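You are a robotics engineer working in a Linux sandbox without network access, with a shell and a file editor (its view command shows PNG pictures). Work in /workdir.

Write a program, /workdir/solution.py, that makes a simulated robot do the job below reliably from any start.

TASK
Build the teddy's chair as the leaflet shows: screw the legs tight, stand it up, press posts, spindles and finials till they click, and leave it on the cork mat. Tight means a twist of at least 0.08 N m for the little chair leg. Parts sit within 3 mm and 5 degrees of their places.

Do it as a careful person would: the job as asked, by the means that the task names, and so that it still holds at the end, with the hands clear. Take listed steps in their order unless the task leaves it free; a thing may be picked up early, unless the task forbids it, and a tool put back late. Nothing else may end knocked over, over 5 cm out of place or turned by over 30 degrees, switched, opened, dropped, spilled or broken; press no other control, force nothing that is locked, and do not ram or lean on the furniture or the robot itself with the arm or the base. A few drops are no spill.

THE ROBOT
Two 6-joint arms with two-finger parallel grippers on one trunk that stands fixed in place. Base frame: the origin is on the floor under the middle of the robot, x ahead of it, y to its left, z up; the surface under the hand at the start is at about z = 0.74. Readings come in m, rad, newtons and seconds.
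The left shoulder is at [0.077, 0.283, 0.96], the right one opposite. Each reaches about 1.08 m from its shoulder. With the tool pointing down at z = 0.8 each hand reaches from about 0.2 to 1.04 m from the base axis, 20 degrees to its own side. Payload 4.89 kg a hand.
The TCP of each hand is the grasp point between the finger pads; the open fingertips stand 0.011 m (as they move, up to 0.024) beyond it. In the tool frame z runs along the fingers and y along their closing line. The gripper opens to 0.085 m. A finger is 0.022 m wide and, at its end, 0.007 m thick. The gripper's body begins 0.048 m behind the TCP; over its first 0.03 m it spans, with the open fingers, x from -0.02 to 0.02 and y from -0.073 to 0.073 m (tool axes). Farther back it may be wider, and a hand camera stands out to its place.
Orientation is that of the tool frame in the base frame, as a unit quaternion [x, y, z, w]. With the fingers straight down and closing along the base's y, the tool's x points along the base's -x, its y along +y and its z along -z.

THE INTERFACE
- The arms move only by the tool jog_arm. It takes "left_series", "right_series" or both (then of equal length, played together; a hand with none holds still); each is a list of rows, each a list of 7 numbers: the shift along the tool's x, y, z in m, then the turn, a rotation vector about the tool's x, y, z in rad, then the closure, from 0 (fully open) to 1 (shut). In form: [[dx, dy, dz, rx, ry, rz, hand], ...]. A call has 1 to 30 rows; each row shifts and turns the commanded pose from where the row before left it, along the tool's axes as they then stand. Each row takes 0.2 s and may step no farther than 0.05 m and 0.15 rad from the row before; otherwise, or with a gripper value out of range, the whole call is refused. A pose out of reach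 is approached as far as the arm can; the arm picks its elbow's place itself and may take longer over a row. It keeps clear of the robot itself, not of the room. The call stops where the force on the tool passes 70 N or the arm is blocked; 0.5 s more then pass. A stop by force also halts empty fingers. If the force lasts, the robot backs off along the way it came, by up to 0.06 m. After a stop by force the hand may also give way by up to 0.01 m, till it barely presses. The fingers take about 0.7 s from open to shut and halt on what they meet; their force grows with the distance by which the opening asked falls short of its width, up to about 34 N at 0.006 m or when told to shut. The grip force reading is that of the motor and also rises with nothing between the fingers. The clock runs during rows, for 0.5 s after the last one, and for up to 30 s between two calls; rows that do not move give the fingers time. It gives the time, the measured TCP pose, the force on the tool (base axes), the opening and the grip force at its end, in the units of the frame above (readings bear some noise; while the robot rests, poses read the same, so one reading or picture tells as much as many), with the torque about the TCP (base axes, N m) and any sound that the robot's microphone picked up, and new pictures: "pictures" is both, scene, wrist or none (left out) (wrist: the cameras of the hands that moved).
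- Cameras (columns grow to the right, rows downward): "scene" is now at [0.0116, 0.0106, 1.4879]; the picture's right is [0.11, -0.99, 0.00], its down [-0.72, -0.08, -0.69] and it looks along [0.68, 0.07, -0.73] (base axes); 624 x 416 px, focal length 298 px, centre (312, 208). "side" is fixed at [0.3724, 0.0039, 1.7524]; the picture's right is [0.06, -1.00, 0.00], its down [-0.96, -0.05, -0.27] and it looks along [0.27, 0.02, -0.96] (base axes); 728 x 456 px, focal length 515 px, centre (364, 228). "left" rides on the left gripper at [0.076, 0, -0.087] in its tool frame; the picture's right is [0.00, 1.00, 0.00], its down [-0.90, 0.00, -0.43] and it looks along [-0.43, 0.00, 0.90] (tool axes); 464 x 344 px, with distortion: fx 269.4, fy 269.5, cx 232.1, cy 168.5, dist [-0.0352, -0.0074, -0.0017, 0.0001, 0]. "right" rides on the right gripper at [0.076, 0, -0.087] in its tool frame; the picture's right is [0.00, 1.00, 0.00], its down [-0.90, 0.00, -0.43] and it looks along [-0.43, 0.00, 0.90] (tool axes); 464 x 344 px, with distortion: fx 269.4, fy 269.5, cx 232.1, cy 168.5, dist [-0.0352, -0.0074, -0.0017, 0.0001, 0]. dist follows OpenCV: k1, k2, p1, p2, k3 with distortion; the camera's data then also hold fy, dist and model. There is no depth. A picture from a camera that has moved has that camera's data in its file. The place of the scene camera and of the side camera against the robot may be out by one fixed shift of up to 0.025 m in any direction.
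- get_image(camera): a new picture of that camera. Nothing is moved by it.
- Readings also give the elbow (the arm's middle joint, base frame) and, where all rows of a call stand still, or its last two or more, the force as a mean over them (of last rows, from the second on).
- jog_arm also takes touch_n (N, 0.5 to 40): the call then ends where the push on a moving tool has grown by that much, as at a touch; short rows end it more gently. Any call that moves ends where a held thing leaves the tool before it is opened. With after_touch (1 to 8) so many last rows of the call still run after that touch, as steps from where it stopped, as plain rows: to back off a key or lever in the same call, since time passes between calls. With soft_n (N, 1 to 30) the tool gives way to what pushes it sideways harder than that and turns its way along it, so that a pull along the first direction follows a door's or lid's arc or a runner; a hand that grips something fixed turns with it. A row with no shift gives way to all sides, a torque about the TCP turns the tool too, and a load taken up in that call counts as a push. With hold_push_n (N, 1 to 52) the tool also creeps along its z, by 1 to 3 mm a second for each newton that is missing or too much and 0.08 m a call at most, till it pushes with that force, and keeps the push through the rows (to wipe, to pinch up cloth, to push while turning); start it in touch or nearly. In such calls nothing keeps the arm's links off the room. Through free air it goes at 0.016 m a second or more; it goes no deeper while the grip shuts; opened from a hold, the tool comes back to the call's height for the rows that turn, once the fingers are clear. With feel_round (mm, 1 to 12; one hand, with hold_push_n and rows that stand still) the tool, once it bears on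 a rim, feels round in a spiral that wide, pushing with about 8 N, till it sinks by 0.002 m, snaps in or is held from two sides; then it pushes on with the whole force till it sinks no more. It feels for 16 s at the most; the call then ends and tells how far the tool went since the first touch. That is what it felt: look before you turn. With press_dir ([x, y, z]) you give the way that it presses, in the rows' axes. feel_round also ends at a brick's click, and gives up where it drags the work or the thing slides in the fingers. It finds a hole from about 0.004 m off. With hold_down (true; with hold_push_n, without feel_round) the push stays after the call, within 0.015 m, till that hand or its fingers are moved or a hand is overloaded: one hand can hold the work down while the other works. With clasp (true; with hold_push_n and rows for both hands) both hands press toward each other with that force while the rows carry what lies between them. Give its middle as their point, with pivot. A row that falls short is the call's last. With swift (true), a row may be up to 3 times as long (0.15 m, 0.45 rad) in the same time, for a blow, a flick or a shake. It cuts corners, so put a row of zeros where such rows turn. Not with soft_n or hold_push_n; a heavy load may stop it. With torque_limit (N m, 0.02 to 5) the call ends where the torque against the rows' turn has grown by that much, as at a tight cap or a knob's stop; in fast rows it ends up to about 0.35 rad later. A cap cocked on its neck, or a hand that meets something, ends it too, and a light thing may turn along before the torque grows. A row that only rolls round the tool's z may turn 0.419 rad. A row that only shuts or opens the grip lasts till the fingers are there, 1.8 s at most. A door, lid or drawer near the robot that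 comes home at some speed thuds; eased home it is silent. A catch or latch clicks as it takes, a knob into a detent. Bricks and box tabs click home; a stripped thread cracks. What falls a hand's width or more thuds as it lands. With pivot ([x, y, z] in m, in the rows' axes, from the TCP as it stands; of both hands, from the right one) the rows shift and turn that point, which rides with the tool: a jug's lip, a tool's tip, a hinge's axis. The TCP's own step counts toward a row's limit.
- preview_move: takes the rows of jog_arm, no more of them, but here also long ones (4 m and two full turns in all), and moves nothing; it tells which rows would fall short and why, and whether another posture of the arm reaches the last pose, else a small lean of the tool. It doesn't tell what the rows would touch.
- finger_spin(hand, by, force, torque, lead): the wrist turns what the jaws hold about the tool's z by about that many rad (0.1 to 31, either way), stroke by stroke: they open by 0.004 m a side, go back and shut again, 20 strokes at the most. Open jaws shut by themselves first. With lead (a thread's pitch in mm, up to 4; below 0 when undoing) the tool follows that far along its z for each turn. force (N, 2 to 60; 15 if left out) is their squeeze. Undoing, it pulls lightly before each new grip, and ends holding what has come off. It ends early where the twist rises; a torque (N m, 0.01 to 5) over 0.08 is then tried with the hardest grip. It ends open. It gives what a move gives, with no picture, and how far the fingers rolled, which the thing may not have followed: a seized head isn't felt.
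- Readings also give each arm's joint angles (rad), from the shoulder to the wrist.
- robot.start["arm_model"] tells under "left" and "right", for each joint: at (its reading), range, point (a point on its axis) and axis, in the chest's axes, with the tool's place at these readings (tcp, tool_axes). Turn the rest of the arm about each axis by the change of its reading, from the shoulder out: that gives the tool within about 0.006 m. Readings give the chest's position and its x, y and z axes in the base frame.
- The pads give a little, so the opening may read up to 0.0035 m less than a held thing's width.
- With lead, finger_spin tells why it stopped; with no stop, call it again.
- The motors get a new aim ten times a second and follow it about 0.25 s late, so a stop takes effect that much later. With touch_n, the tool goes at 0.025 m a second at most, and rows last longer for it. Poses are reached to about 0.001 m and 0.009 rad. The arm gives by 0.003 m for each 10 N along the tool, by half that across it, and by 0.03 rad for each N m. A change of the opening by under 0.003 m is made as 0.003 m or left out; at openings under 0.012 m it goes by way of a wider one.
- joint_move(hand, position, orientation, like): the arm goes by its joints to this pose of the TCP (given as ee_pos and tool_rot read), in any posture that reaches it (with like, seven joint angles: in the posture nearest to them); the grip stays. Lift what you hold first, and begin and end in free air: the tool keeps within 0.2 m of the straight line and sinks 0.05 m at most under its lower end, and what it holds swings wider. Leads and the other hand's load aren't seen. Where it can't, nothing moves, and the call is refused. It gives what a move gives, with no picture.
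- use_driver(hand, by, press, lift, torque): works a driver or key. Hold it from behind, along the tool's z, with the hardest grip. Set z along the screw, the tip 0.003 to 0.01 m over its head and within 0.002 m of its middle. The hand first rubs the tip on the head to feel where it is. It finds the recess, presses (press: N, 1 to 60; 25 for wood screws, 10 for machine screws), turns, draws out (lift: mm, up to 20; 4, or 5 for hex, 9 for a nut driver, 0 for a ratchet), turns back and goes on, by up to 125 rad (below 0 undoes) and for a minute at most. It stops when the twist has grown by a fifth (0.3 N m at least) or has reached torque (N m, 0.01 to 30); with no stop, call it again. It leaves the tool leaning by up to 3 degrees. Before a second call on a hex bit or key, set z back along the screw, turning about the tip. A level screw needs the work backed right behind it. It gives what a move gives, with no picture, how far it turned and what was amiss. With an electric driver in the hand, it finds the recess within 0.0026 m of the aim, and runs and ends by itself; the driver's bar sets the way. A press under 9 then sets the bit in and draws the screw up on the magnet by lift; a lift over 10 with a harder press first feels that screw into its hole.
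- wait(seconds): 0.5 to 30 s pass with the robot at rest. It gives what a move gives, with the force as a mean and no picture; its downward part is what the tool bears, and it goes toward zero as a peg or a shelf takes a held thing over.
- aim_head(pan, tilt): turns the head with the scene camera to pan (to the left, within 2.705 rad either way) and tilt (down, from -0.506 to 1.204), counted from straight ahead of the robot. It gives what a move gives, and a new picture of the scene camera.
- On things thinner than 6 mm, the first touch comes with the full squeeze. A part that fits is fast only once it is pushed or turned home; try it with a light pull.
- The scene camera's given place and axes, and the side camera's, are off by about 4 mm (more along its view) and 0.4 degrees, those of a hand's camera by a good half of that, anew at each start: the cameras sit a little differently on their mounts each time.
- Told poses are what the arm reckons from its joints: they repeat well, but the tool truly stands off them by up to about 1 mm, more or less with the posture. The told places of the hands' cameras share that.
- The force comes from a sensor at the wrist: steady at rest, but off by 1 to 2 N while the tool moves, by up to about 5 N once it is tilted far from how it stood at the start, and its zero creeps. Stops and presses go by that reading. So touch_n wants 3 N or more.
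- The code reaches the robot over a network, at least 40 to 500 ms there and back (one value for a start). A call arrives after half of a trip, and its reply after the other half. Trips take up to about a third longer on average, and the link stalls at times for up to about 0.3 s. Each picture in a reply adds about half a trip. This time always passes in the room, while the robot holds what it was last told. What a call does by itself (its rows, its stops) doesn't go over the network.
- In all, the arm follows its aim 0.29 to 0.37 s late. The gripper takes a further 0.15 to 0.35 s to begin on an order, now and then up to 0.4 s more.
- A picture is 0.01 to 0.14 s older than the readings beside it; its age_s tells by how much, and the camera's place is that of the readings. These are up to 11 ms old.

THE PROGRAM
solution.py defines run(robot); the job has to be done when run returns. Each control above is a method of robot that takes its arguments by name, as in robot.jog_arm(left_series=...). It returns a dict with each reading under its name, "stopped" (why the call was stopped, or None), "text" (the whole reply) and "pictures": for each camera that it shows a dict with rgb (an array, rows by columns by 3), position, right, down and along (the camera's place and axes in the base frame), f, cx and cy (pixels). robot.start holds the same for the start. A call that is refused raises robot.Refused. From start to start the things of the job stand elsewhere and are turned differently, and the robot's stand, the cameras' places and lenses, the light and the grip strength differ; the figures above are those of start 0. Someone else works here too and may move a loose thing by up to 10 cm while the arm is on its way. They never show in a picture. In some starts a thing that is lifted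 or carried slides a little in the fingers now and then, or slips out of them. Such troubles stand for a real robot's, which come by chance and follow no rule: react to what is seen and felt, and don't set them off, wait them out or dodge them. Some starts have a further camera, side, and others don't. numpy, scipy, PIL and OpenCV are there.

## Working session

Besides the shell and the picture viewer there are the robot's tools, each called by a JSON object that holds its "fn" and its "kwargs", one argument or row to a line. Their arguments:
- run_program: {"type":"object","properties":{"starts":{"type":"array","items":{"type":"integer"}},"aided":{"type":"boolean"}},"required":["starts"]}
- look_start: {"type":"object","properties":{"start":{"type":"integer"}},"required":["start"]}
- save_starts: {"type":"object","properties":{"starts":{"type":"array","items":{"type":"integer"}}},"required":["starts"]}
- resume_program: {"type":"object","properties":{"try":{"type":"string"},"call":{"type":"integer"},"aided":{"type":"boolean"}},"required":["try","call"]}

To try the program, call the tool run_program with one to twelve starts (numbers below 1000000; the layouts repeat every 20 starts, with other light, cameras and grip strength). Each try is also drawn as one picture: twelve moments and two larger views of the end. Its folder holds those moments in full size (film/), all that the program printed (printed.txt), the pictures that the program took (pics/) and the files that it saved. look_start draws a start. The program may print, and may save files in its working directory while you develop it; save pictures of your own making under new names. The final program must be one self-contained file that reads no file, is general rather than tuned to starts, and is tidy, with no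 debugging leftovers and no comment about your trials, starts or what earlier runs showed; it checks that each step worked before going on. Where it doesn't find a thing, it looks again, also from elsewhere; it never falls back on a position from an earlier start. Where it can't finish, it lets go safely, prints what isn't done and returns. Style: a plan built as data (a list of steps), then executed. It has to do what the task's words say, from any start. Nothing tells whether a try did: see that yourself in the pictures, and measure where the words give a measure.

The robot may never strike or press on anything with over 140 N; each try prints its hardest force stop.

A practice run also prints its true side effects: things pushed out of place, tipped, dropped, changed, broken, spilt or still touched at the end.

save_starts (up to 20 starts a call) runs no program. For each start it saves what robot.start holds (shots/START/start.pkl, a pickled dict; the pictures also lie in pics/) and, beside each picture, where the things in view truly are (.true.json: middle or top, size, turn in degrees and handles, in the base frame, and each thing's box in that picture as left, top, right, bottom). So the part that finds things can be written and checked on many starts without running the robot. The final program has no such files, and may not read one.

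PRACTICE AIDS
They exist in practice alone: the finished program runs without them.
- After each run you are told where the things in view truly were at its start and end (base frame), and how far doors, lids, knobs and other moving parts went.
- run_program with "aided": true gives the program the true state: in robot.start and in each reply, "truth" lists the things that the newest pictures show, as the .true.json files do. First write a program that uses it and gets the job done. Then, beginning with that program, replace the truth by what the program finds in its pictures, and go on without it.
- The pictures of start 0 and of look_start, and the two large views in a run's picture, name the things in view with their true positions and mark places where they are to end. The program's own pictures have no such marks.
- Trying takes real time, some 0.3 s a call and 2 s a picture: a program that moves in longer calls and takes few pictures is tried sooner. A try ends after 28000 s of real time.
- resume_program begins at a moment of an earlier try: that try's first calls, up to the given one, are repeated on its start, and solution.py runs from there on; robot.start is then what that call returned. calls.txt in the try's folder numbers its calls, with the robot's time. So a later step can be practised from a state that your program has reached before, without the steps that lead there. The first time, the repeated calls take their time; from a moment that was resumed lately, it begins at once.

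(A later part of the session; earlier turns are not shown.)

```bash
cd /workdir && cat dev/p6_handling.py
```

```text
# ---------------------------------------------------------------- getting a part into a hand

# Grip is the tool's frame in the part's; withdrawal the shift after which the way up is free.
Grasp = namedtuple("Grasp", "cost arm grip opening withdrawal")
PAD = 11 * MM
HOP = UP * 6 * MM


def across(kind, side, way, pitch=0):
    """Tool axes, in the part's frame, for a hand that comes from this side, and the width it meets."""
    ahead = way * kind.lengthwise
    closing = np.cross(-side, ahead)
    width = 2 * (kind.shape.half[0] if kind.round else kind.shape.half @ np.abs(closing))
    return np.c_[ahead, closing, -side] @ turn("y", pitch), width


def sides(kind, first, step):
    return Rotation.from_rotvec(np.radians(np.arange(0, 360, step))[:, None] * kind.lengthwise).apply(first)


def side_holds(kind, way, pitch):
    """Costs and places of the TCP, along the part and along the tool's x and z, for pads that cross it."""
    cos, sin = np.cos(np.radians(pitch)), np.sin(np.radians(abs(pitch)))
    for spot, depth in itertools.product(kind.spots - kind.middle, mm(3, 4, 5.5, 7.5, 10)):
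        tip = (depth - PAD * sin) / cos
        contact = PAD / cos + min(PAD / cos, tip / sin if pitch else 1.0)
        if min(kind.length / 2 - abs(spot) + contact / 2, contact) > 4.5 * MM:
            yield (12 * MM / depth + abs(spot) / 0.1,
                   spot + way * np.sign(pitch) * (PAD / cos - contact / 2), 0.0, tip - FINGER_REACH)


def end_holds(kind, way, pitch):
    """The same for pads that lie along one end of the part."""
    usual = kind.shape.top - kind.hold + FINGER_REACH / 2 if kind.round else 40 * MM
    for inset, aside in itertools.product((*mm(6, 14, 26), usual), mm(0, 7, -7)):
        if 4 * MM < inset < kind.length / 2 + 5 * MM:
            yield (1 + 8 * MM / inset + abs(aside) / (5 * MM),
                   way * np.sign(pitch) * (inset - kind.length / 2), aside, -FINGER_REACH / 2)


def grips_on(kind, frame):
    """Grips on a part that is at this frame, each with a cost and the width to be gripped."""
    top = kind.nearest_side(frame.axes[2] * [1, 1, not kind.round] + 1e-9)
    for side, way, pitch in itertools.product(sides(kind, top, 12 if kind.round else 90), (1, -1), range(-90, 91, 15)):
        axes, width = across(kind, side, way, pitch)
        lean = 180 - Frame(axes=frame.axes @ axes).tilt
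        if lean < 78 and abs(frame.axes[2] @ axes[:, 1]) < 0.75 and (way > 0 or abs(pitch) < 90):
            holds = [*side_holds(kind, way, pitch)] if abs(pitch) < 80 else []
            holds += end_holds(kind, way, pitch) if abs(pitch) > 50 else []
            for cost, along, x, z in holds:
                origin = kind.shape.centre + along * kind.lengthwise + axes @ [x, 0, z]
                cost += lean / 25 + max(0, lean - 48) / 3 + min(abs(pitch), 90 - abs(pitch)) / 45
                yield cost, Frame(origin, axes), width


def can_meet(given, opening, taking, width):
    """Whether two hands can have these grips on a part at once, roughly square to each other."""
    return (-0.35 < taking.axes[:, 2] @ given.axes[:, 2] < 0.55
            and gap_between(given, opening, taking, width + 18 * MM) > 2 * MM)


def usual_taking(kind, given, opening):
    """The usual grip, or one a little off it, that a second hand can take while the first has this one."""
    shifts = mm([0, 0, 0], [0, 0, 4], [0, 0, 9.5]) if kind.round else np.outer((0, 7, -7, 14, -14), mm(1, 0, 0))
    facing = kind.spun("z", np.degrees(np.arctan2(*given.axes[1::-1, 2]))) if kind.round else Frame()
    grips = (facing @ like @ kind.grip.shifted(shift) for shift in shifts for like in kind.likenesses())
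    return next((grip for grip in grips if can_meet(given, opening, grip, kind.width)), None)


def passing_taking(kind, given, opening):
    """A grip across a round part that a second hand can take, and from which it can pass it back."""
    if not kind.round:
        return None
    for spot, side in itertools.product(kind.spots, sides(kind, unit(given.axes[:, 1] * [1, 1, 0]), 90)):
        axes, width = across(kind, side, -1)
        grip = Frame(spot * kind.lengthwise + side * FINGER_REACH / 2, axes)
        if can_meet(given, opening, grip, width) and usual_taking(kind, grip, width):
            return grip
    return None


def taking_grip(kind, given, opening):
    return usual_taking(kind, given, opening) or passing_taking(kind, given, opening)


def passes(kind, grip, width):
    """How many times the part changes hands on the way from this grip to the usual one; 3 if it cannot."""
    if kind.is_usual(grip):
        return 0
    return 1 if usual_taking(kind, grip, width) else 2 if passing_taking(kind, grip, width) else 3


def shoves(kind, frame):
    """Ways to shove a part: the point of its skin to push at, the direction, how far, and where it then lies."""
    centre, lengthwise = frame(kind.shape.centre), frame.axes @ kind.lengthwise
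    if kind is FINIAL or abs(lengthwise[2]) > 0.9:
        contacts = [(0.0, turn("z", yaw)[:, 0]) for yaw in range(0, 360, 45)]
    else:
        ahead = unit(lengthwise * [1, 1, 0])
        contacts = [(-0.5, ahead), (0.5, -ahead)]
        contacts += itertools.product((-0.45, -0.25, 0, 0.25, 0.45), np.outer((1, -1), np.cross(UP, ahead)))
    for (share, way), distance in itertools.product(contacts, mm(18, 40)):
        lever = share * kind.length * lengthwise
        moment, inertia = np.cross(lever, way)[2], kind.length ** 2 / 12
        impulse = distance / (inertia + moment ** 2)
        axes = turn("z", np.degrees(impulse * moment)) @ frame.axes
        after = Frame(centre + impulse * inertia * way - axes @ kind.shape.centre, axes)
        yield centre + lever - way * kind.girth * (abs(share) < 0.5), way, distance, after


class Handler(Mover):
    """Takes parts up, from their slots or from wherever they have come to lie."""

    def fetch(self, part):
        """Gets the part into a hand in the usual grip, unless it turns out to be in its place."""
        for _ in range(14):
            arm = self.holder_of(part)
            if arm or part.fitted:
                self.put_chair_back()
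            if part.fitted or arm and arm.holds_properly() and self.can_fit(arm, part):
                return
            if (arm and arm.misses < 3 and not arm.holds_properly()
                    and taking_grip(part.kind, arm.held.inverse(), arm.opening)):
                self.hand_over(arm)
            elif arm:
                self.lay_aside(arm)
            elif part.stray:
                self.retrieve(part)
            else:
                self.pick(part)
        raise Trouble(f"the {part.kind.name} does not come to hand")

    def can_fit(self, arm, part):
        over = self.seat(part.home.origin) + UP * (part.kind.hold + part.kind.lead)
        return arm.side == part.tray or arm.spare_reach(over) > 12 * MM

    def grip_for(self, part, frame):
        """The part's usual grip, or the opposite one where the wrist cannot turn that far."""
        if abs(self.arms[part.hand].posture(frame @ part.kind.grip).twist) < ROLL_RANGE:
            return part.kind.grip
        return Frame.level((0, 0, 0), 180) @ part.kind.grip

    def locate(self, part):
        """Looks at the part from above and gives its frame, or None if it is not there."""
        arm, kind = self.arms[part.hand], part.kind
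        guess = self.frame_of(part)
        above = guess @ self.grip_for(part, guess).at_height(max(kind.shape.top + 45 * MM, 110 * MM))
        view = self.look_from(arm, arm.within_reach(above))
        tray = self.trays[part.tray]
        fit = fit_outline([view], Model.of(TRAY, self.solids()), tray)
        log("tray", round(fit.share, 2), (fit.frame(part.slot.origin) - tray(part.slot.origin)) / MM)
        if fit.share > 0.6:
            self.trays[part.tray] = fit.frame
        guess = self.frame_of(part)
        blinds = self.obstacles(guess.origin, [part]) + self.floors()[2:]
        fit = find_level([view], Model.of(kind.shape, blinds), guess, 6 * MM, 0 if kind.round else 6)
        log("part", kind.name, round(fit.share, 2), guess.local(fit.frame.origin) / MM, round(wrap(fit.frame.yaw - guess.yaw), 2))
        if fit.share < 0.45:
            return None
        return guess if kind.round and guess.distance_to(fit.frame) < 1.5 * MM else fit.frame

    def pick(self, part):
        """Takes a part from its slot."""
        arm, kind = self.arms[part.hand], part.kind
        arm.aim_opening(kind.width + 18 * MM)
        frame = self.locate(part)
        if frame is None:
            tray = self.trays[part.tray]
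            self.find_tray(part.tray)
            if tray.distance_to(self.trays[part.tray]) < 4 * MM:
                part.stray, part.lost = self.frame_of(part), True
            return
        grip = self.grip_for(part, frame)
        arm.move(frame @ grip.at_height(max(kind.shape.top, kind.hold) + FINGER_REACH + 8 * MM), pace=0.025)
        check(not arm.lower_to((frame @ grip).origin[2], touch=6, pace=4 * MM),
              f"something is in the way of the {kind.name}")
        arm.settle(frame @ grip)
        width = arm.grip(0)
        log("grip", width)
        check(abs(width - kind.width) < 2.5 * MM, f"the hand did not get a good hold of the {kind.name}")
        arm.take_hold(part, frame, grip)
        arm.slide(UP * 24 * MM, 6 * MM)

    def let_go(self, arm, part):
        top = part.kind.extent(self.frame_of(part))[1]
        arm.grip(arm.opening + 14 * MM)
        arm.load = None
        arm.slide(UP * max(top + FINGER_REACH + 12 * MM - arm.tool.origin[2], 20 * MM), 20 * MM)

    def retrieve(self, part):
        """Finds a part that has strayed and takes it up as it lies, or else makes room for that."""
        frame = self.search(part)
        home, line = self.seat @ part.home, frame(part.kind.line())
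        if (self.standing and np.abs(home.local(frame.origin) / [1, 1, 2]).max() < 2 * MM
                and part.kind.likest(frame, home).angle_to(home) < 6):
            part.fitted = True
            return
        grasp = self.plan_grasp(part, frame)
        under = self.seat.local(line)
        by_chair = (self.standing and not self.chair_holder() and under[:, 2].mean() < -SEAT_THICKNESS
                    and SEAT_FACE.distance(under * [1, 1, 0]).min() < 60 * MM)
        twins = [twin for twin in self.parts if twin.kind is part.kind and not twin.fitted and not twin.stray]
        if grasp:
            self.take_up(part, frame, grasp)
        elif by_chair and self.handles():
            self.draw_chair_aside(line)
        elif by_chair and twins:
            part.slot, twins[0].slot, part.stray, twins[0].stray = twins[0].slot, part.slot, None, frame
        else:
            self.nudge(part, frame)

    def pusher(self, solids, point, way, distance):
        """A cost, a hand, its frame and its shift with which the shut fingers push this point so far that way."""
        heading = np.degrees(np.arctan2(way[1], way[0]))
        leans = sorted(itertools.product((0, 20, -20, 40, -40, 60, 75), (0, 15, -15, 30, -30)), key=np.linalg.norm)
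        for (pitch, roll), run_up, yaw in itertools.product(leans, mm(17, 50, 90), range(0, 360, 30)):
            axes = pointing_down(heading + yaw, pitch) @ turn("x", roll)
            rise = np.abs(axes[2]) @ [PAD, 7 * MM, 0] - 2.5 * MM
            tool = Frame(point - run_up * way + UP * rise, axes).backed(FINGER_REACH)
            push = (run_up + distance - 9 * MM) * way
            if all(hand_fits(solids, tool.shifted(shift), 0.0) for shift in np.linspace(push, 0 * push, 6)):
                for arm in sorted(self.free_arms(), key=lambda arm: arm.crossing(tool.origin)):
                    if (arm.reaches(tool) and arm.reaches(tool.shifted(push))
                            and arm.room(solids, tool, 0.0, np.r_[[push], self.descent(arm, tool)]) >= 0):
                        return np.hypot(pitch, roll) / 15 + run_up / 0.03, arm, tool, push
        return None

    def plan_nudge(self, part, frame):
        """The push after which the part can best be taken, or at least lies more in the open."""
        kind, line = part.kind, frame(part.kind.line())
        solids = self.obstacles(line[0], [part]) + self.floors() + self.backdrop()
        walls = [solid for solid in solids if box_corners(*solid)[:, 2].max() > kind.extent(frame)[0] + 3 * MM]
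        front, options = min(tray.origin[0] for tray in self.trays.values()) - TRAY_SIZE[0] / 2, []
        for point, way, distance, after in shoves(kind, frame):
            pusher = self.pusher(solids, point, way, distance)
            if pusher:
                ending = after(kind.line())
                grasp = self.plan_grasp(part, after, 14)
                jams = clearance(walls, np.linspace(line, ending, 4)) < min(clearance(walls, line), kind.girth) - 2 * MM
                falls = clearance(solids, ending.mean(axis=0) - UP * (kind.girth + 15 * MM)) > 12 * MM
                room = np.mean([min(clearance(walls, point), 40 * MM) for point in ending])
                cost = (grasp.cost if grasp else 30) + 20 * jams + 12 * falls - room / (5 * MM)
                options.append((cost + pusher[0] + max(front - ending[:, 0].min(), 0) / (3 * MM), *pusher[1:]))
                trace("shove", (point - line.mean(axis=0)) @ self.seat.axes / MM, way @ self.seat.axes, distance, grasp and grasp.cost, jams, falls, room / MM, pusher[0], options[-1][0])
        check(options, f"the {kind.name} lies where no hand gets at it")
        return min(options, key=lambda option: option[0])[1:]

    def nudge(self, part, frame):
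        """Pushes a part that no hand can take as it lies."""
        arm, tool, push = self.plan_nudge(part, frame)
        log("nudge", arm.side, tool, push / MM)
        arm.aim_opening(0.0)
        self.go(arm, tool.raised(45 * MM))
        arm.settle(tool.raised(45 * MM), tolerance=MM)
        for each in self.arms.values():
            each.dead_ends.append(tool)
        part.lost = True
        if arm.creep_to(tool, touch=3.5, pace=2.5 * MM):
            arm.slide(UP * 2 * MM, 2 * MM)
        arm.slide(push, 2.5 * MM, touch_n=8)
        arm.move(tool.raised(3 * MM), tool.raised(45 * MM), pace=8 * MM)

    def plan_grasp(self, part, frame, limit=np.inf):
        """The best way, of those that cost less than limit, to take the part as it lies."""
        kind, line = part.kind, frame(part.kind.line())
        centre, lengthwise = line.mean(axis=0), frame.axes @ kind.lengthwise
        floors, obstacles = self.floors(), self.obstacles(centre, [part]) + self.backdrop()
        if centre[2] > self.seat.origin[2]:
            floors.append(obstacles.pop(0))

        @lru_cache
        def withdrawals(direction):
            paths = [np.linspace(0, 1, 9)[:, None] * (distance * np.array(direction) + HOP)
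                     for distance in mm(0, 40, -40, 80, -80, 120, -120, 160, -160)]
            sweeps = [line + np.r_[path[1:], path[-1] + COLUMN][:, None] for path in paths]
            return [path for path, sweep in zip(paths, sweeps)
                    if clearance(obstacles, sweep) > 2 * MM and clearance(floors, sweep) > -MM]

        best = None
        for cost, grip, width in sorted(grips_on(kind, frame), key=lambda option: option[0]):
            if cost > (best.cost if best else limit):
                break
            tool, opening = frame @ grip, width + 12 * MM
            if not hand_fits(floors + obstacles, tool, opening):
                continue
            level = unit(np.cross(tool.axes[:, 1], UP))
            direction = lengthwise if kind is not FINIAL and abs(lengthwise[2]) < 0.9 else level
            for arm in self.free_arms():
                for path in withdrawals(tuple(direction.round(3))) if arm.reaches(tool) else ():
                    shift = path[-1] - HOP
                    path = np.r_[path, path[-1] + self.descent(arm, tool.shifted(path[-1]))]
                    room = arm.room(obstacles, tool, opening, path)
                    if room > 0 and arm.reaches(tool.shifted(shift)) and arm.room(floors, tool, opening, path) >= 0:
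                        count = passes(kind, grip, width)
                        total = (cost + max(0, 12 * MM - room) / (3 * MM) + np.linalg.norm(shift) / 0.03
                                 + arm.crossing(tool.origin) / 0.04 + 3 * count
                                 + 9 * (not self.can_fit(self.other(arm) if count == 1 else arm, part)))
                        if not best or total < best.cost:
                            best = Grasp(total, arm, grip, opening, shift)
                        break
        return best

    def take_up(self, part, frame, grasp):
        arm, tool = grasp.arm, frame @ grasp.grip
        log("grasp", round(grasp.cost, 1), arm.side, "lean", round(180 - tool.tilt), grasp.grip.origin / MM, grasp.grip.axes[:, 2], grasp.withdrawal / MM, arm.posture(tool)[:2])
        entry = tool.shifted(grasp.withdrawal + HOP)
        arm.aim_opening(grasp.opening)
        self.go(arm, entry.raised(45 * MM))
        arm.settle(entry.raised(45 * MM), tolerance=MM)
        arm.dead_ends.append(tool)
        if arm.creep_to(entry) or arm.creep_to(tool, touch=3.5, pace=2 * MM):
            log("touched", (arm.tool.origin - tool.origin) / MM)
            check(arm.tool.distance_to(tool) < 5 * MM, f"something is in the way of the {part.kind.name}")
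            arm.slide(UP * 1.5 * MM, 2 * MM)
        else:
            arm.settle(tool)
        width = arm.grip(0)
        log("grip", width, (arm.tool.origin - tool.origin) / MM)
        check(4 * MM < width < grasp.opening - 9 * MM, f"the hand did not get a good hold of the {part.kind.name}")
        arm.dead_ends.pop()
        arm.take_hold(part, frame, grasp.grip)
        arm.move(entry, entry.raised(30 * MM), pace=8 * MM)

    def lay_aside(self, arm):
        """Puts what the hand holds down beside its tray, or an upright rod back into its slot."""
        part, kind = arm.load, arm.load.kind
        up = kind.nearest_side(arm.held.local(arm.held.origin - UP))
        ahead = kind.lengthwise if abs(up @ kind.lengthwise) < 0.5 else np.eye(3)[0]
        resting = Frame(axes=[ahead, np.cross(up, ahead), up])
        resting = resting.shifted(-resting(kind.shape.centre) * [1, 1, 0] - UP * kind.extent(resting)[0])
        spot = self.spare_spot(arm)
        solids, options = self.obstacles(spot.origin, [part]), []
        frames = [spot.turned("z", yaw) @ resting for yaw in (0, 180, 25, -25, 155, -155, 50, -50, 130, -130)]
        if not kind.stands and kind.is_usual(arm.held.inverse()) and arm.side == part.tray:
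            frames.insert(0, self.trays[part.tray] @ part.slot)
        for frame in frames:
            tool = frame @ arm.held.inverse()
            if (arm.reaches(tool) and (kind.round or frame.tilt > 45 or arm.reaches(frame @ kind.grip))
                    and arm.room(solids, tool, arm.opening, self.descent(arm, tool)) > 3 * MM):
                options.append((frame, tool))
        check(options, f"there is no room to put the {kind.name} down")
        frame, tool = options[0]
        self.go(arm, tool.raised(55 * MM))
        arm.settle(tool.raised(55 * MM), tolerance=MM)
        arm.lower_to(tool.origin[2] - 8 * MM, pace=2.5 * MM)
        log("laid", (arm.tool.origin - tool.origin) / MM)
        part.stray = frame
        self.let_go(arm, part)

    def meeting_place(self, giver, given, taking):
        """The part's frame in free air at which both hands, leaning toward each other, reach it."""
        taker, kind = self.other(giver), giver.load.kind
        down, leftward = (unit(given.axes[:, 2] + sign * taking.axes[:, 2]) for sign in (1, -1))
        leftward *= -giver.sign
        upright = Frame(axes=[np.cross(down, leftward), leftward, -down])
        upright = upright.shifted(-upright((given.origin + taking.origin) / 2))
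        first, last = self.trays["left"].origin, self.mat.origin * [1, 0, 0] - mm(60, 0, 0)
        for share, yaw in itertools.product(np.linspace(0, 1, 9), (0, 20, -20, 40, -40)):
            frame = Frame.level(first + share * (last - first), yaw).at_height(self.skyline() + 0.11) @ upright
            if (giver.reaches(frame @ given) and taker.reaches(frame @ taking, ROLL_RANGE - 35)
                    and taker.reaches((frame @ taking).backed(0.12))):
                return frame
        raise Trouble(f"the hands cannot meet to pass the {kind.name}")

    def hand_over(self, giver):
        """The other hand looks at the part in this one and takes it over."""
        part, kind, taker = giver.load, giver.load.kind, self.other(giver)
        given = giver.held.inverse()
        grip = taking_grip(kind, given, giver.opening)
        frame = self.meeting_place(giver, given, grip)
        self.go(giver, frame @ given)
        away = max(-grip.local(kind.line())[:, 2].min(), 0) + FINGER_REACH + 45 * MM
        views = []
        taker.aim_opening(FULL_OPENING)
        for yaw in (-35, 35):
            taker.travel((frame @ grip).backed(away).turned("z", yaw), 0.0)
            views.append(taker.look())
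        self.examine(giver, views)
        check(given.angle_to(giver.held.inverse()) < 15, f"the {kind.name} has swung round in the fingers")
        frame, grip = giver.tool @ giver.held, taking_grip(kind, giver.held.inverse(), giver.opening)
        check(grip, f"the {kind.name} has slid too far to be passed on")
        taker.aim_opening(max(kind.width, 15 * MM) + 18 * MM)
        taker.travel((frame @ grip).backed(away), 0.0)
        taker.move((frame @ grip).backed(away - 25 * MM), pace=0.015)
        taker.settle((frame @ grip).backed(away - 25 * MM))
        check(not taker.creep_to(frame @ grip), f"something is in the way of the {kind.name}")
        taker.settle(frame @ grip)
        width = taker.grip(0)
        log("taken", width, taker.reading("force"), giver.reading("force"))
        check(4 * MM < width and (abs(width - kind.width) < 3 * MM or not kind.is_usual(grip)),
              f"the hand did not get a good hold of the {kind.name}")
        giver.load = None
        taker.take_hold(part, frame, grip)
        giver.grip(giver.opening + 14 * MM)
        giver.back_off(max(-given.local(kind.line())[:, 2].min(), 0) + 60 * MM)

    def examine(self, arm, views):
        """Finds how the part sits in this hand, from the other hand's views."""
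        kind, tool = arm.load.kind, arm.tool
        fingers = [(FINGER, tool @ Frame([0, side * (arm.opening / 2 + 4 * MM), 0])) for side in (1, -1)]
        model = Model.of(kind.shape, fingers)
        pad = tool @ Frame(UP * 16 * MM)
        shifts, fits = grid(*(3 * MM + 0.35 * kind.length * kind.lengthwise), step=1.5 * MM), []
        for swing in (12, 90):
            frames = [pad.turned("y", pitch) @ pad.inverse() @ tool @ arm.held for pitch in range(-swing, swing + 1, 3)]
            found = [search_outline(views, model, [frame], shifts @ frame.axes.T) for frame in frames]
            frame, _ = max(found, key=lambda pair: pair[1])
            fits.append(fit_outline(views, model, frame, range(5 if kind.round else 6), (2.5, 1.5, 1, 1)))
            if fits[-1].share > 0.6:
                break
        fit = max(fits, key=lambda found: found.share)
        log("examined", [round(f.share, 2) for f in fits], (tool @ arm.held).local(fit.frame.origin) / MM, (tool @ arm.held).angle_to(fit.frame)); true_part(arm.load, fit.frame)
        check(fit.share > 0.4, f"the {kind.name} is not seen well in the hand")
        arm.held = tool.inverse() @ fit.frame
```

```bash
cd /workdir && cat dev/p4_bench.py dev/p5_search.py dev/p5z_mover.py
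```

```text
# ---------------------------------------------------------------- knowing the table

PARKING_HEIGHT = 1.08


def shows_seat(fit):
    """Whether a fit of the chair is good, both as a whole and along the seat's rim."""
    return min(fit.share, fit.shares[0]) > 0.45 and fit.share + fit.shares[0] > 1.05


class Bench:
    """What is known of the things on the table, and how the hands get about among them."""

    def __init__(self, robot):
        self.body = Body(robot)
        self.left, self.right = Arm(self.body, "left"), Arm(self.body, "right")
        self.arms = {"left": self.left, "right": self.right}
        self.parts = kit()
        self.trays, self.mat, self.seat, self.leaflet = {}, None, None, None
        self.standing, self.place = False, None

    def other(self, arm):
        return self.right if arm is self.left else self.left

    def holder_of(self, part):
        return next((arm for arm in self.arms.values() if arm.load is part), None)

    def frame_of(self, part):
        arm = self.holder_of(part)
        if arm:
            return arm.tool @ arm.held
        if part.fitted:
            return (self.seat @ OTHER_FACE if self.standing and part.kind is LEG else self.seat) @ part.home
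        return part.stray or self.trays[part.tray] @ part.slot

    def parts_on_seat(self):
        return [part for part in self.parts if part.fitted and (part.kind is not LEG or not self.standing)]

    def solids(self, but=()):
        """The parts whose places are known, as shapes with frames."""
        return [(part.kind.shape, self.frame_of(part)) for part in self.parts if not part.lost and part not in but]

    def seat_solid(self):
        return SEAT_FACE if self.standing else SEAT_UNDERSIDE, self.seat

    def floors(self):
        return [(TABLE_TOP, Frame()), (MAT, self.mat), *((TRAY, tray) for tray in self.trays.values())]

    def backdrop(self):
        return [(LEAFLET_STAND, self.leaflet @ LEAFLET_SLANT)]

    def chair_model(self):
        members = self.parts_on_seat()
        return Model([(self.seat_solid()[0], Frame())] + [(part.kind.shape, part.home) for part in members],
                     self.solids([part for part in self.parts if part.fitted]))

    def skyline(self):
        """The height of the highest thing that stands on the table."""
        return max(self.seat.origin[2], *(part.kind.extent(self.frame_of(part))[1] for part in self.parts
                                          if not part.lost and not self.holder_of(part)))

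    def clear_height(self, arm):
        """The height at which the hand, with what it carries, passes over everything."""
        below = [FINGER_REACH]
        if arm.load:
            below += [-arm.load.kind.extent(Frame(axes=axes) @ arm.held)[0]
                      for axes in (arm.tool.axes, pointing_down())]
        return self.skyline() + max(below) + 20 * MM

    def spare_spot(self, arm):
        """A free place on the table, beside this hand's tray."""
        return (self.trays[arm.side] @ Frame(mm(-10, arm.sign * 180, 0))).at_height(TABLE)

    def park(self, arm):
        """Gets a hand out of the way; with a part in it, it stays over the table."""
        if arm.load:
            spot = self.spare_spot(arm).at_height(self.clear_height(arm)).origin
            place, height = arm.within_reach(Frame(spot, pointing_down(arm.bearing(spot)))), 0.0
        else:
            place, height = Frame([0.5, arm.sign * 0.5, PARKING_HEIGHT], pointing_down()), PARKING_HEIGHT
        if not arm.has_chair and not arm.is_at(place):
            arm.travel(place, max(height, self.clear_height(arm) if self.seat else 0))

    def go(self, arm, target):
        self.park(self.other(arm))
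        arm.travel(target, self.clear_height(arm))

    def look_from(self, arm, place):
        self.go(arm, place)
        return arm.look()

    def low_route(self, arm, target, bow):
        """A bowed way to the target on which the hand and its load just pass over everything."""
        kind, solids = arm.load.kind, [*self.floors(), *self.backdrop(), self.seat_solid(), *self.solids([arm.load])]
        load, girth = arm.held(kind.line()), np.median(kind.shape.half) + 18 * MM
        stations = arm.route(target, bow)
        apart = np.abs(np.subtract.outer(*[np.arange(len(stations))] * 2))
        for _ in range(2):
            hands, radii = zip(*(arm.balls(station, arm.opening) for station in stations))
            loads = np.array([station(load) for station in stations]) - UP * (kind.slack - girth)
            heights = [station.origin[2] for station in stations] + lift_needed(
                solids, np.concatenate([hands, loads], axis=1), np.r_[radii[0] + 12 * MM, [girth] * len(load)])
            heights[[0, -1]] = np.maximum(heights[[0, -1]], [arm.tool.origin[2], target.origin[2]])
            heights = np.max(heights - apart * 38 * MM, axis=1)
            stations = [arm.within_reach(station.at_height(height)) for station, height in zip(stations, heights)]
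        return stations

    def carry(self, arm, target):
        """Takes the load there no higher than need be, so that it does not fall far if it slips."""
        self.park(self.other(arm))
        route = min((self.low_route(arm, target, bow) for bow in mm(0, 45, -45, 90)),
                    key=lambda stations: sum(station.origin[2] - TABLE - arm.load.kind.hold for station in stations))
        log("carry", len(route), [int(s.origin[2] / MM) for s in route], round((route[len(route) // 2].origin[0] - (route[0].origin[0] + route[-1].origin[0]) / 2) / MM))
        arm.move(*route, target)

    def survey(self):
        """Finds the mat and the trays roughly, with the head camera."""
        self.park(self.left)
        self.park(self.right)
        for pan, tilt in ((0.0, 0.85), (0.2, 0.7), (-0.2, 1.0)):
            view = View(self.body.do("aim_head", pan=pan, tilt=tilt)["pictures"]["scene"])
            chart = Map(view, np.array([0.7, 0, TABLE + 10 * MM]), np.array([0.3, 0.75]), 4 * MM)
            middle = chart.seen & np.all(np.abs(chart.points[..., :2] - [0.72, 0]) < [0.2, 0.55], axis=-1)
            blue, green = (tint - np.median(tint[middle]) for tint in tints(chart.rgb))
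            mat, share = match_rectangle(chart, (green < -0.14) & (blue < -0.15), MAT_SIZE)
            shares = [share]
            for arm in (self.left, self.right):
                side = arm.sign * (chart.points[..., 1] - mat.origin[1]) > 0
                tray, share = match_rectangle(chart, (blue > 0.35) & (green < blue) & side, TRAY_SIZE)
                self.trays[arm.side] = tray.at_height(TRAY_TOP)
                shares.append(share)
            log("survey", mat, self.trays, np.array(shares))
            if min(shares) > 0.4:
                self.mat = mat.at_height(MAT_TOP)
                self.seat = self.mat.raised(SEAT_THICKNESS)
                behind = Frame(mat.origin + mm(250, 60, 0)).at_height(TABLE)
                self.leaflet = find_level([view], LEAFLET_MODEL, behind, 150 * MM, 24).frame
                return
        raise Trouble("the mat and the trays are not to be seen")

    def view_seat(self, arm, aside=0):
        place = self.seat.shifted(mm(0, aside, 0)).at_height(max(self.clear_height(arm), 1.0 + 0.06 * self.standing))
        return self.look_from(arm, arm.within_reach(Frame(place.origin, pointing_down(arm.bearing(place.origin)))))

    def find_seat(self, arm):
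        """Looks for the seat all about where it was, from one place after another; gives the view."""
        model = self.chair_model()
        for aside in (0, 90, -90):
            view = self.view_seat(arm, aside)
            guesses = [find_level([view], model, self.seat.turned("z", yaw), 130 * MM, 46).frame for yaw in (0, 90)]
            fits = [find_level([view], model, guess.turned("z", flip), 6 * MM, 2, FLOATING)
                    for guess in guesses for flip in (0, 180)]
            fit = max(fits, key=lambda found: found.share + found.shares[0] / 2)
            log("find seat", [(round(f.share, 2), round(f.shares[0], 2)) for f in fits], fit.frame, self.seat)
            if shows_seat(fit):
                self.seat = fit.frame.at_height(self.seat.origin[2])
                return view
        raise Trouble("the seat is not to be seen")

    def calibrate(self, side):
        """Finds how a hand camera truly sits, from views of the seat's holes all round."""
        arm = self.arms[side]
        arm.aim_opening(FULL_OPENING)
        views, sights = [self.find_seat(arm)], []
        for yaw, height in ((-70, 190), (-120, 95), (0, 95), (120, 95), (70, 190)):
            axes = pointing_down(arm.bearing(self.seat.origin) + yaw)
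            arm.travel(arm.within_reach(Frame(self.seat.origin + mm(0, 0, height), axes)), 0.0)
            view = arm.look()
            seat = find_level([view], Model.of(SEAT_UNDERSIDE), self.seat, 15 * MM, 2, FLOATING).frame
            for k, hole in enumerate(LEG_HOLES * [1, 1, 0], 1):
                fit = fit_outline([view], Model.of(SEAT_UNDERSIDE, groups=slice(k, k + 1)), seat, SHIFT, (2.5, 1.5))
                if fit.shares[0] > 0.8:
                    sights.append((view, hole, view.project(fit.frame(hole))))
            views.append(view)
        check(len(sights) >= 12, "too few of the seat's holes were seen")

        def unpack(values):
            mount = Frame(CAMERA_PLACE + values[:3], CAMERA_AXES @ Rotation.from_rotvec(values[3:6]).as_matrix())
            return mount, self.seat @ Frame.level([*values[6:8], 0], np.degrees(values[8]))

        def misses(values):
            mount, seat = unpack(values)
            errors = [view.project(seat(hole), view.tool @ mount) - pixel for view, hole, pixel in sights]
            return np.r_[np.ravel(errors), values[:3] * 0.2 / (2 * MM), values[3:6] * 0.2 / 0.005]

        result = least_squares(misses, np.zeros(9), loss="soft_l1", f_scale=0.3, x_scale=MM)
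        log("calib", arm.side, len(sights), result.x[:3] / MM, np.degrees(result.x[3:6]), np.percentile(np.abs(result.fun), [50, 80, 100]))
        check(np.percentile(np.abs(result.fun), 80) < 0.6, "the views of the seat do not agree")
        arm.mount, self.seat = unpack(result.x)
        for view in views:
            view.camera = view.tool @ arm.mount
        fit = find_level(views, Model.of(MAT), self.mat, 60 * MM, 6)
        log("mat", fit, self.seat); truth()
        if fit.share > 0.3:
            self.mat = fit.frame
        self.leaflet = find_level(views, LEAFLET_MODEL, self.leaflet, 45 * MM, 4).frame
        log("leaflet", self.leaflet)

    def find_tray(self, side):
        arm = self.arms[side]
        for aside in (0, 80, -80):
            tray = self.trays[side]
            view = self.look_from(arm, arm.within_reach(Frame(tray(mm(0, aside, 240)), pointing_down(tray.yaw, -15))))
            chart = Map(view, tray.origin, 0.25, 2.5 * MM)
            blue, green = tints(chart.rgb)
            warm = np.percentile(blue[chart.seen], 35)
            tray, _ = match_rectangle(chart, (blue > warm + 0.35) & (green - blue < 0.4), TRAY_SIZE)
            fit = find_level([view], Model.of(TRAY, self.solids()), tray, 12 * MM, 4)
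            log("tray", side, fit)
            if fit.share > 0.5:
                self.trays[side] = fit.frame
                return
        raise Trouble(f"the {side} tray is not to be seen")

    def follow_seat(self, arm, view):
        """Tells whether the view shows the seat about where it was; if not, looks for it."""
        fit = find_level([view], self.chair_model(), self.seat, 10 * MM, 6)
        log("seat", round(fit.share, 2), round(fit.shares[0], 2), fit.frame, self.seat.local(fit.frame.origin) / MM)
        if shows_seat(fit):
            self.seat = fit.frame
        else:
            self.find_seat(arm)
        return shows_seat(fit)


# ---------------------------------------------------------------- looking for a part that went astray

COLUMN = UP * np.arange(0, 0.3, 0.025)[:, None]


class Finder(Bench):
    """Looks for lost parts."""

    hunts = 0

    def chair_holder(self):
        return next((arm for arm in self.arms.values() if arm.has_chair), None)

    def free_arms(self):
        return [arm for arm in self.arms.values() if not arm.load and not arm.has_chair]

    def nearest_arm(self):
        return max(self.free_arms(), key=lambda arm: arm.sign * self.seat.origin[1])

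    def obstacles(self, near, but=()):
        """What stands about near this point, the other hand included where it has the chair."""
        solids = [self.seat_solid(), *self.solids(but)]
        solids += [(HAND_SHAPE, arm.tool) for arm in self.arms.values() if arm.has_chair]
        return [(shape, frame) for shape, frame in solids if shape.distance(frame.local(near)) < 0.4]

    def lookouts(self, swing):
        """Hands and places from which all of the table within reach is seen, under the seat too."""
        places = []
        for arm in self.free_arms():
            seat, tray = (frame.at_height(TABLE).origin for frame in (self.seat, self.trays[arm.side]))
            aside = mm(0, arm.sign, 0)
            for point, yaw, pitch in ((tray - 30 * aside, 0, -15), (seat + 60 * aside, -80, 5), (seat, -15, 12),
                                      (tray + 200 * aside, 0, -15), (tray + mm(240, 0, 0), 0, 10),
                                      (tray - 140 * aside - mm(90, 0, 0), 0, -15)):
                place = outlook(point, arm.sign * (yaw + swing), pitch, 0.46)
                place = arm.within_reach(place.at_height(max(place.origin[2], self.clear_height(arm))))
                if arm.reaches(place):
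                    places.append((arm, place))
        return places

    def sockets(self, part):
        """The empty slots and holes that the part could have fallen into."""
        twins = [twin for twin in self.parts if twin.kind is part.kind]
        return ([self.trays[twin.tray] @ twin.slot for twin in twins if twin.fitted or twin.stray]
                + [self.seat @ twin.home.raised(3 * MM * (not part.kind.stands)) for twin in twins if not twin.fitted])

    def suspects(self, part):
        """Looks all over the table; gives the frames at which the part may be, the likeliest first."""
        if not self.chair_holder():
            self.follow_seat(self.nearest_arm(), self.view_seat(self.nearest_arm()))
        views = [self.look_about(arm, place) for arm, place in self.lookouts((0, -40, 40)[self.hunts % 3])]
        self.hunts += 1
        self.leaflet = find_level(views, LEAFLET_MODEL, self.leaflet, 30 * MM, 4).frame
        kind, seat, floors, others = part.kind, self.seat_solid(), self.floors(), self.solids([part])
        blinds = [seat, *others, *floors[2:]]
        scans = [Scan(view, kind, others, seat, floors[1:], self.backdrop()) for view in views]
        fits = sightings(scans, [seat, *floors], self.backdrop(), blinds)
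        for socket in self.sockets(part):
            centre = socket(kind.shape.centre)
            showing = [view for view in views
                       if view.shows(centre) and in_sight(blinds, centre, view.camera.origin, -MM)]
            if showing:
                fits.append(fit_outline(varied_views(showing, centre), Model.of(kind.shape, blinds), socket, range(3)))
        log("suspects", [(round(float(f.share), 2), (f.frame(kind.shape.centre) / MM).round()) for f in fits]); true_part(part, None)
        fits.sort(key=lambda fit: -fit.share)
        return [fit.frame for fit in fits[:4] if fit.share > 0.4]

    def vantages(self, part, frame):
        """A hand and two places, well apart, from which it sees much of the part from nearby."""
        line, lengthwise = frame(part.kind.line()), frame.axes @ part.kind.lengthwise
        centre = line.mean(axis=0)
        obstacles, options = self.obstacles(centre, [part]), []
        solids = obstacles + self.floors() + self.backdrop()
        nearest = max(0.14, 1.15 * part.kind.length)
        for arm, yaw, pitch in itertools.product(self.free_arms(), range(0, 360, 30), (-15, 5, 25)):
            for distance in nearest * 1.25 ** np.arange(7):
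                place = outlook(centre, yaw, pitch, distance)
                if arm.reaches(place) and arm.room(solids, place, FULL_OPENING, self.descent(arm, place)) > 15 * MM:
                    eye = place(CAMERA_PLACE)
                    seen = in_sight(obstacles, line, eye, -MM).mean()
                    merit = seen ** 2 / (distance + 2 * arm.crossing(place.origin))
                    options.append((merit, arm, place, np.cross(unit(eye - centre), lengthwise)))
                    break
        pairs = [(min(a[0], b[0]) * min(np.linalg.norm(np.cross(a[3], b[3])), 0.7), a[1], [a[2], b[2]])
                 for a, b in itertools.combinations(options, 2) if a[1] is b[1]]
        return max(pairs, key=lambda pair: pair[0], default=(0, None, []))[1:]

    def descent(self, arm, place):
        """The shifts through which the hand comes down to this place."""
        top = arm.within_reach(place.at_height(max(place.origin[2], self.clear_height(arm))))
        return np.linspace(0, 1, 2 + int(top.distance_to(place) / 0.025))[:, None] * (top.origin - place.origin)

    def look_about(self, arm, place):
        arm.aim_opening(FULL_OPENING)
        return self.look_from(arm, place)

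    def look_closely(self, part, frame):
        arm, places = self.vantages(part, frame)
        if not places:
            return Fit(frame, 0.0, ())
        views = [self.look_about(arm, place) for place in places]
        fit = fit_freely(views, part.kind, frame, self.obstacles(frame.origin, [part]) + self.floors()[2:])
        log("closely", arm.side, fit); true_part(part, fit.frame)
        printed = clearance(self.backdrop(), fit.frame(part.kind.shape.centre)) < part.kind.girth / 2
        return fit._replace(share=0.0) if printed else fit

    def search(self, part):
        """Gives the frame of a part that has strayed."""
        kind = part.kind
        fits = [] if part.lost else [self.look_closely(part, part.stray)]
        if not fits or fits[0].share < 0.6:
            part.lost = True
            for frame in self.suspects(part):
                fits.append(self.look_closely(part, frame))
                if fits[-1].share > 0.72:
                    break
        fit = max(fits, key=lambda found: found.share, default=None)
        check(fit and fit.share > 0.48, f"the {kind.name} is not to be found")
        frame = kind.likest(fit.frame, Frame())
        if kind.stands and frame.tilt < (8 if kind.round else 2.5):
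            frame = Frame.level(frame(kind.shape.centre) - kind.shape.centre, frame.yaw)
        part.stray, part.lost = frame, False
        return frame


# ---------------------------------------------------------------- carrying the chair

class Mover(Finder):
    """Takes the chair by one of its parts and sets it down elsewhere."""

    def lift_chair(self, arm, height):
        if not arm.has_chair:
            arm.has_chair, arm.held = True, arm.tool.inverse() @ self.seat
        arm.slide(UP * height, 5 * MM)
        log("lifted", arm.reading("force"), arm.reading("ft_torque")); truth()

    def lower_chair(self, arm, place):
        """Lowers the chair, which hangs a little over this place, until it rests."""
        check(arm.lower_to((place @ arm.held.inverse()).origin[2] - 12 * MM, pace=2 * MM), "the chair found no rest")
        log("down", (arm.tool @ arm.held).origin / MM - place.origin / MM); truth()
        self.seat = place

    def carry_chair(self, arm, place, height=30 * MM):
        self.lift_chair(arm, height)
        arm.move(place.raised(height) @ arm.held.inverse(), pace=10 * MM, swing=0.05)
        self.lower_chair(arm, place)

    def release_chair(self, arm):
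        arm.has_chair = False
        arm.grip(arm.opening + 20 * MM)
        arm.back_off(90 * MM)

    def handles(self):
        """Grips on the back posts, in the seat's frame: from above, or aslant where the rail covers them."""
        members, grips = self.parts_on_seat(), []
        for post in (part for part in members if part.kind is BACK_POST):
            outward = np.degrees(np.arctan2(*post.home.origin[1::-1]))
            if any(part.kind is RAIL for part in members):
                others = [(part.kind.shape, part.home) for part in members if part is not post]
                slanted = (Frame(post.home(mm(0, 0, 90)), pointing_down(outward + side, 60)).backed(12 * MM)
                           for side in (90, -90, 125, -125))
                grips += [grip for grip in slanted if hand_fits(others, grip, BACK_POST.width + 10 * MM)]
            else:
                grips += [Frame(post.home(mm(0, 0, 120)), pointing_down(outward + side)) for side in (90, -90)]
        return grips

    def take_chair(self, arm, place):
        """Grips the standing chair so that this hand can carry it to the place."""
        grips = [grip for grip in self.handles()
                 if arm.reaches(self.seat @ grip) and arm.reaches(place.raised(30 * MM) @ grip)]
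        check(grips, "the chair offers the hand nothing to lift it by")
        grip = max(grips, key=lambda grip: arm.sign * self.seat(grip.origin)[1]
                   - 0.1 * MM * abs(arm.posture(self.seat @ grip).twist))
        arm.aim_opening(BACK_POST.width + 14 * MM)
        view = self.look_from(arm, arm.within_reach((self.seat @ grip).backed(70 * MM)))
        check(self.follow_seat(arm, view), "the chair has moved")
        arm.move(arm.within_reach((self.seat @ grip).backed(52 * MM)), pace=0.02)
        check(not arm.creep_to(self.seat @ grip, touch=3), "something is in the way of the hand")
        arm.settle(self.seat @ grip)
        check(abs(arm.grip(0) - BACK_POST.width) < 2.5 * MM, "the hand did not get a good hold of the chair")

    def draw_chair_aside(self, points):
        """Moves the chair as far from these points as there is room for, and keeps hold of it."""
        feet = np.concatenate([LEG.line() + leg.home.origin for leg in self.parts[:4]])
        chair = self.seat(np.r_[OTHER_FACE(feet), SEAT_FACE.rim])
        solids = self.floors()[2:] + self.backdrop() + self.solids([p for p in self.parts if p.fitted or p.stray])
        shifts = [shift for shift in grid(0.08, 0.2, 0, step=0.01)
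                  if np.min(chair[:len(feet), 0]) + shift[0] > self.mat.origin[0] - 0.16
                  and clearance(solids, chair + np.linspace(0.5, 1, 3)[:, None, None] * shift) > 18 * MM]

        def merit(shift):
            room = SEAT_FACE.distance(self.seat.local(points - shift) * [1, 1, 0] - UP * MM)
            return np.minimum(room, 0.08).mean() + 0.02 * abs(shift[1]) - 0.05 * np.linalg.norm(shift)

        shift = max(shifts, key=merit, default=np.zeros(3))
        arm = self.left if shift[1] > 0 else self.right
        log("aside", shift / MM)
        self.take_chair(arm, self.seat.shifted(shift))
        self.carry_chair(arm, self.seat.shifted(shift))

    def border(self, chair, shifts=np.zeros((1, 3))):
        """How far within the mat's edge the feet of the standing chair are, so shifted."""
        feet = self.mat.local(chair(LEG_HOLES) + shifts[:, None])[..., :2]
        return (MAT_SIZE / 2 - np.abs(feet)).min(axis=(1, 2))

    def is_in_place(self):
        return (self.seat.distance_to(self.place) < 30 * MM and self.seat.angle_to(self.place) < 15
                and self.border(self.seat)[0] > min(8 * MM, self.border(self.place)[0] - 4 * MM))

    def put_chair_back(self):
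        """Returns the standing chair to its place on the mat, if it is off it and can be lifted."""
        arm = self.chair_holder()
        if not arm:
            if not self.standing or self.is_in_place() or not self.handles():
                return
            arm = self.nearest_arm()
            self.take_chair(arm, self.place)
        self.park(self.other(arm))
        self.carry_chair(arm, self.place)
        self.release_chair(arm)
```

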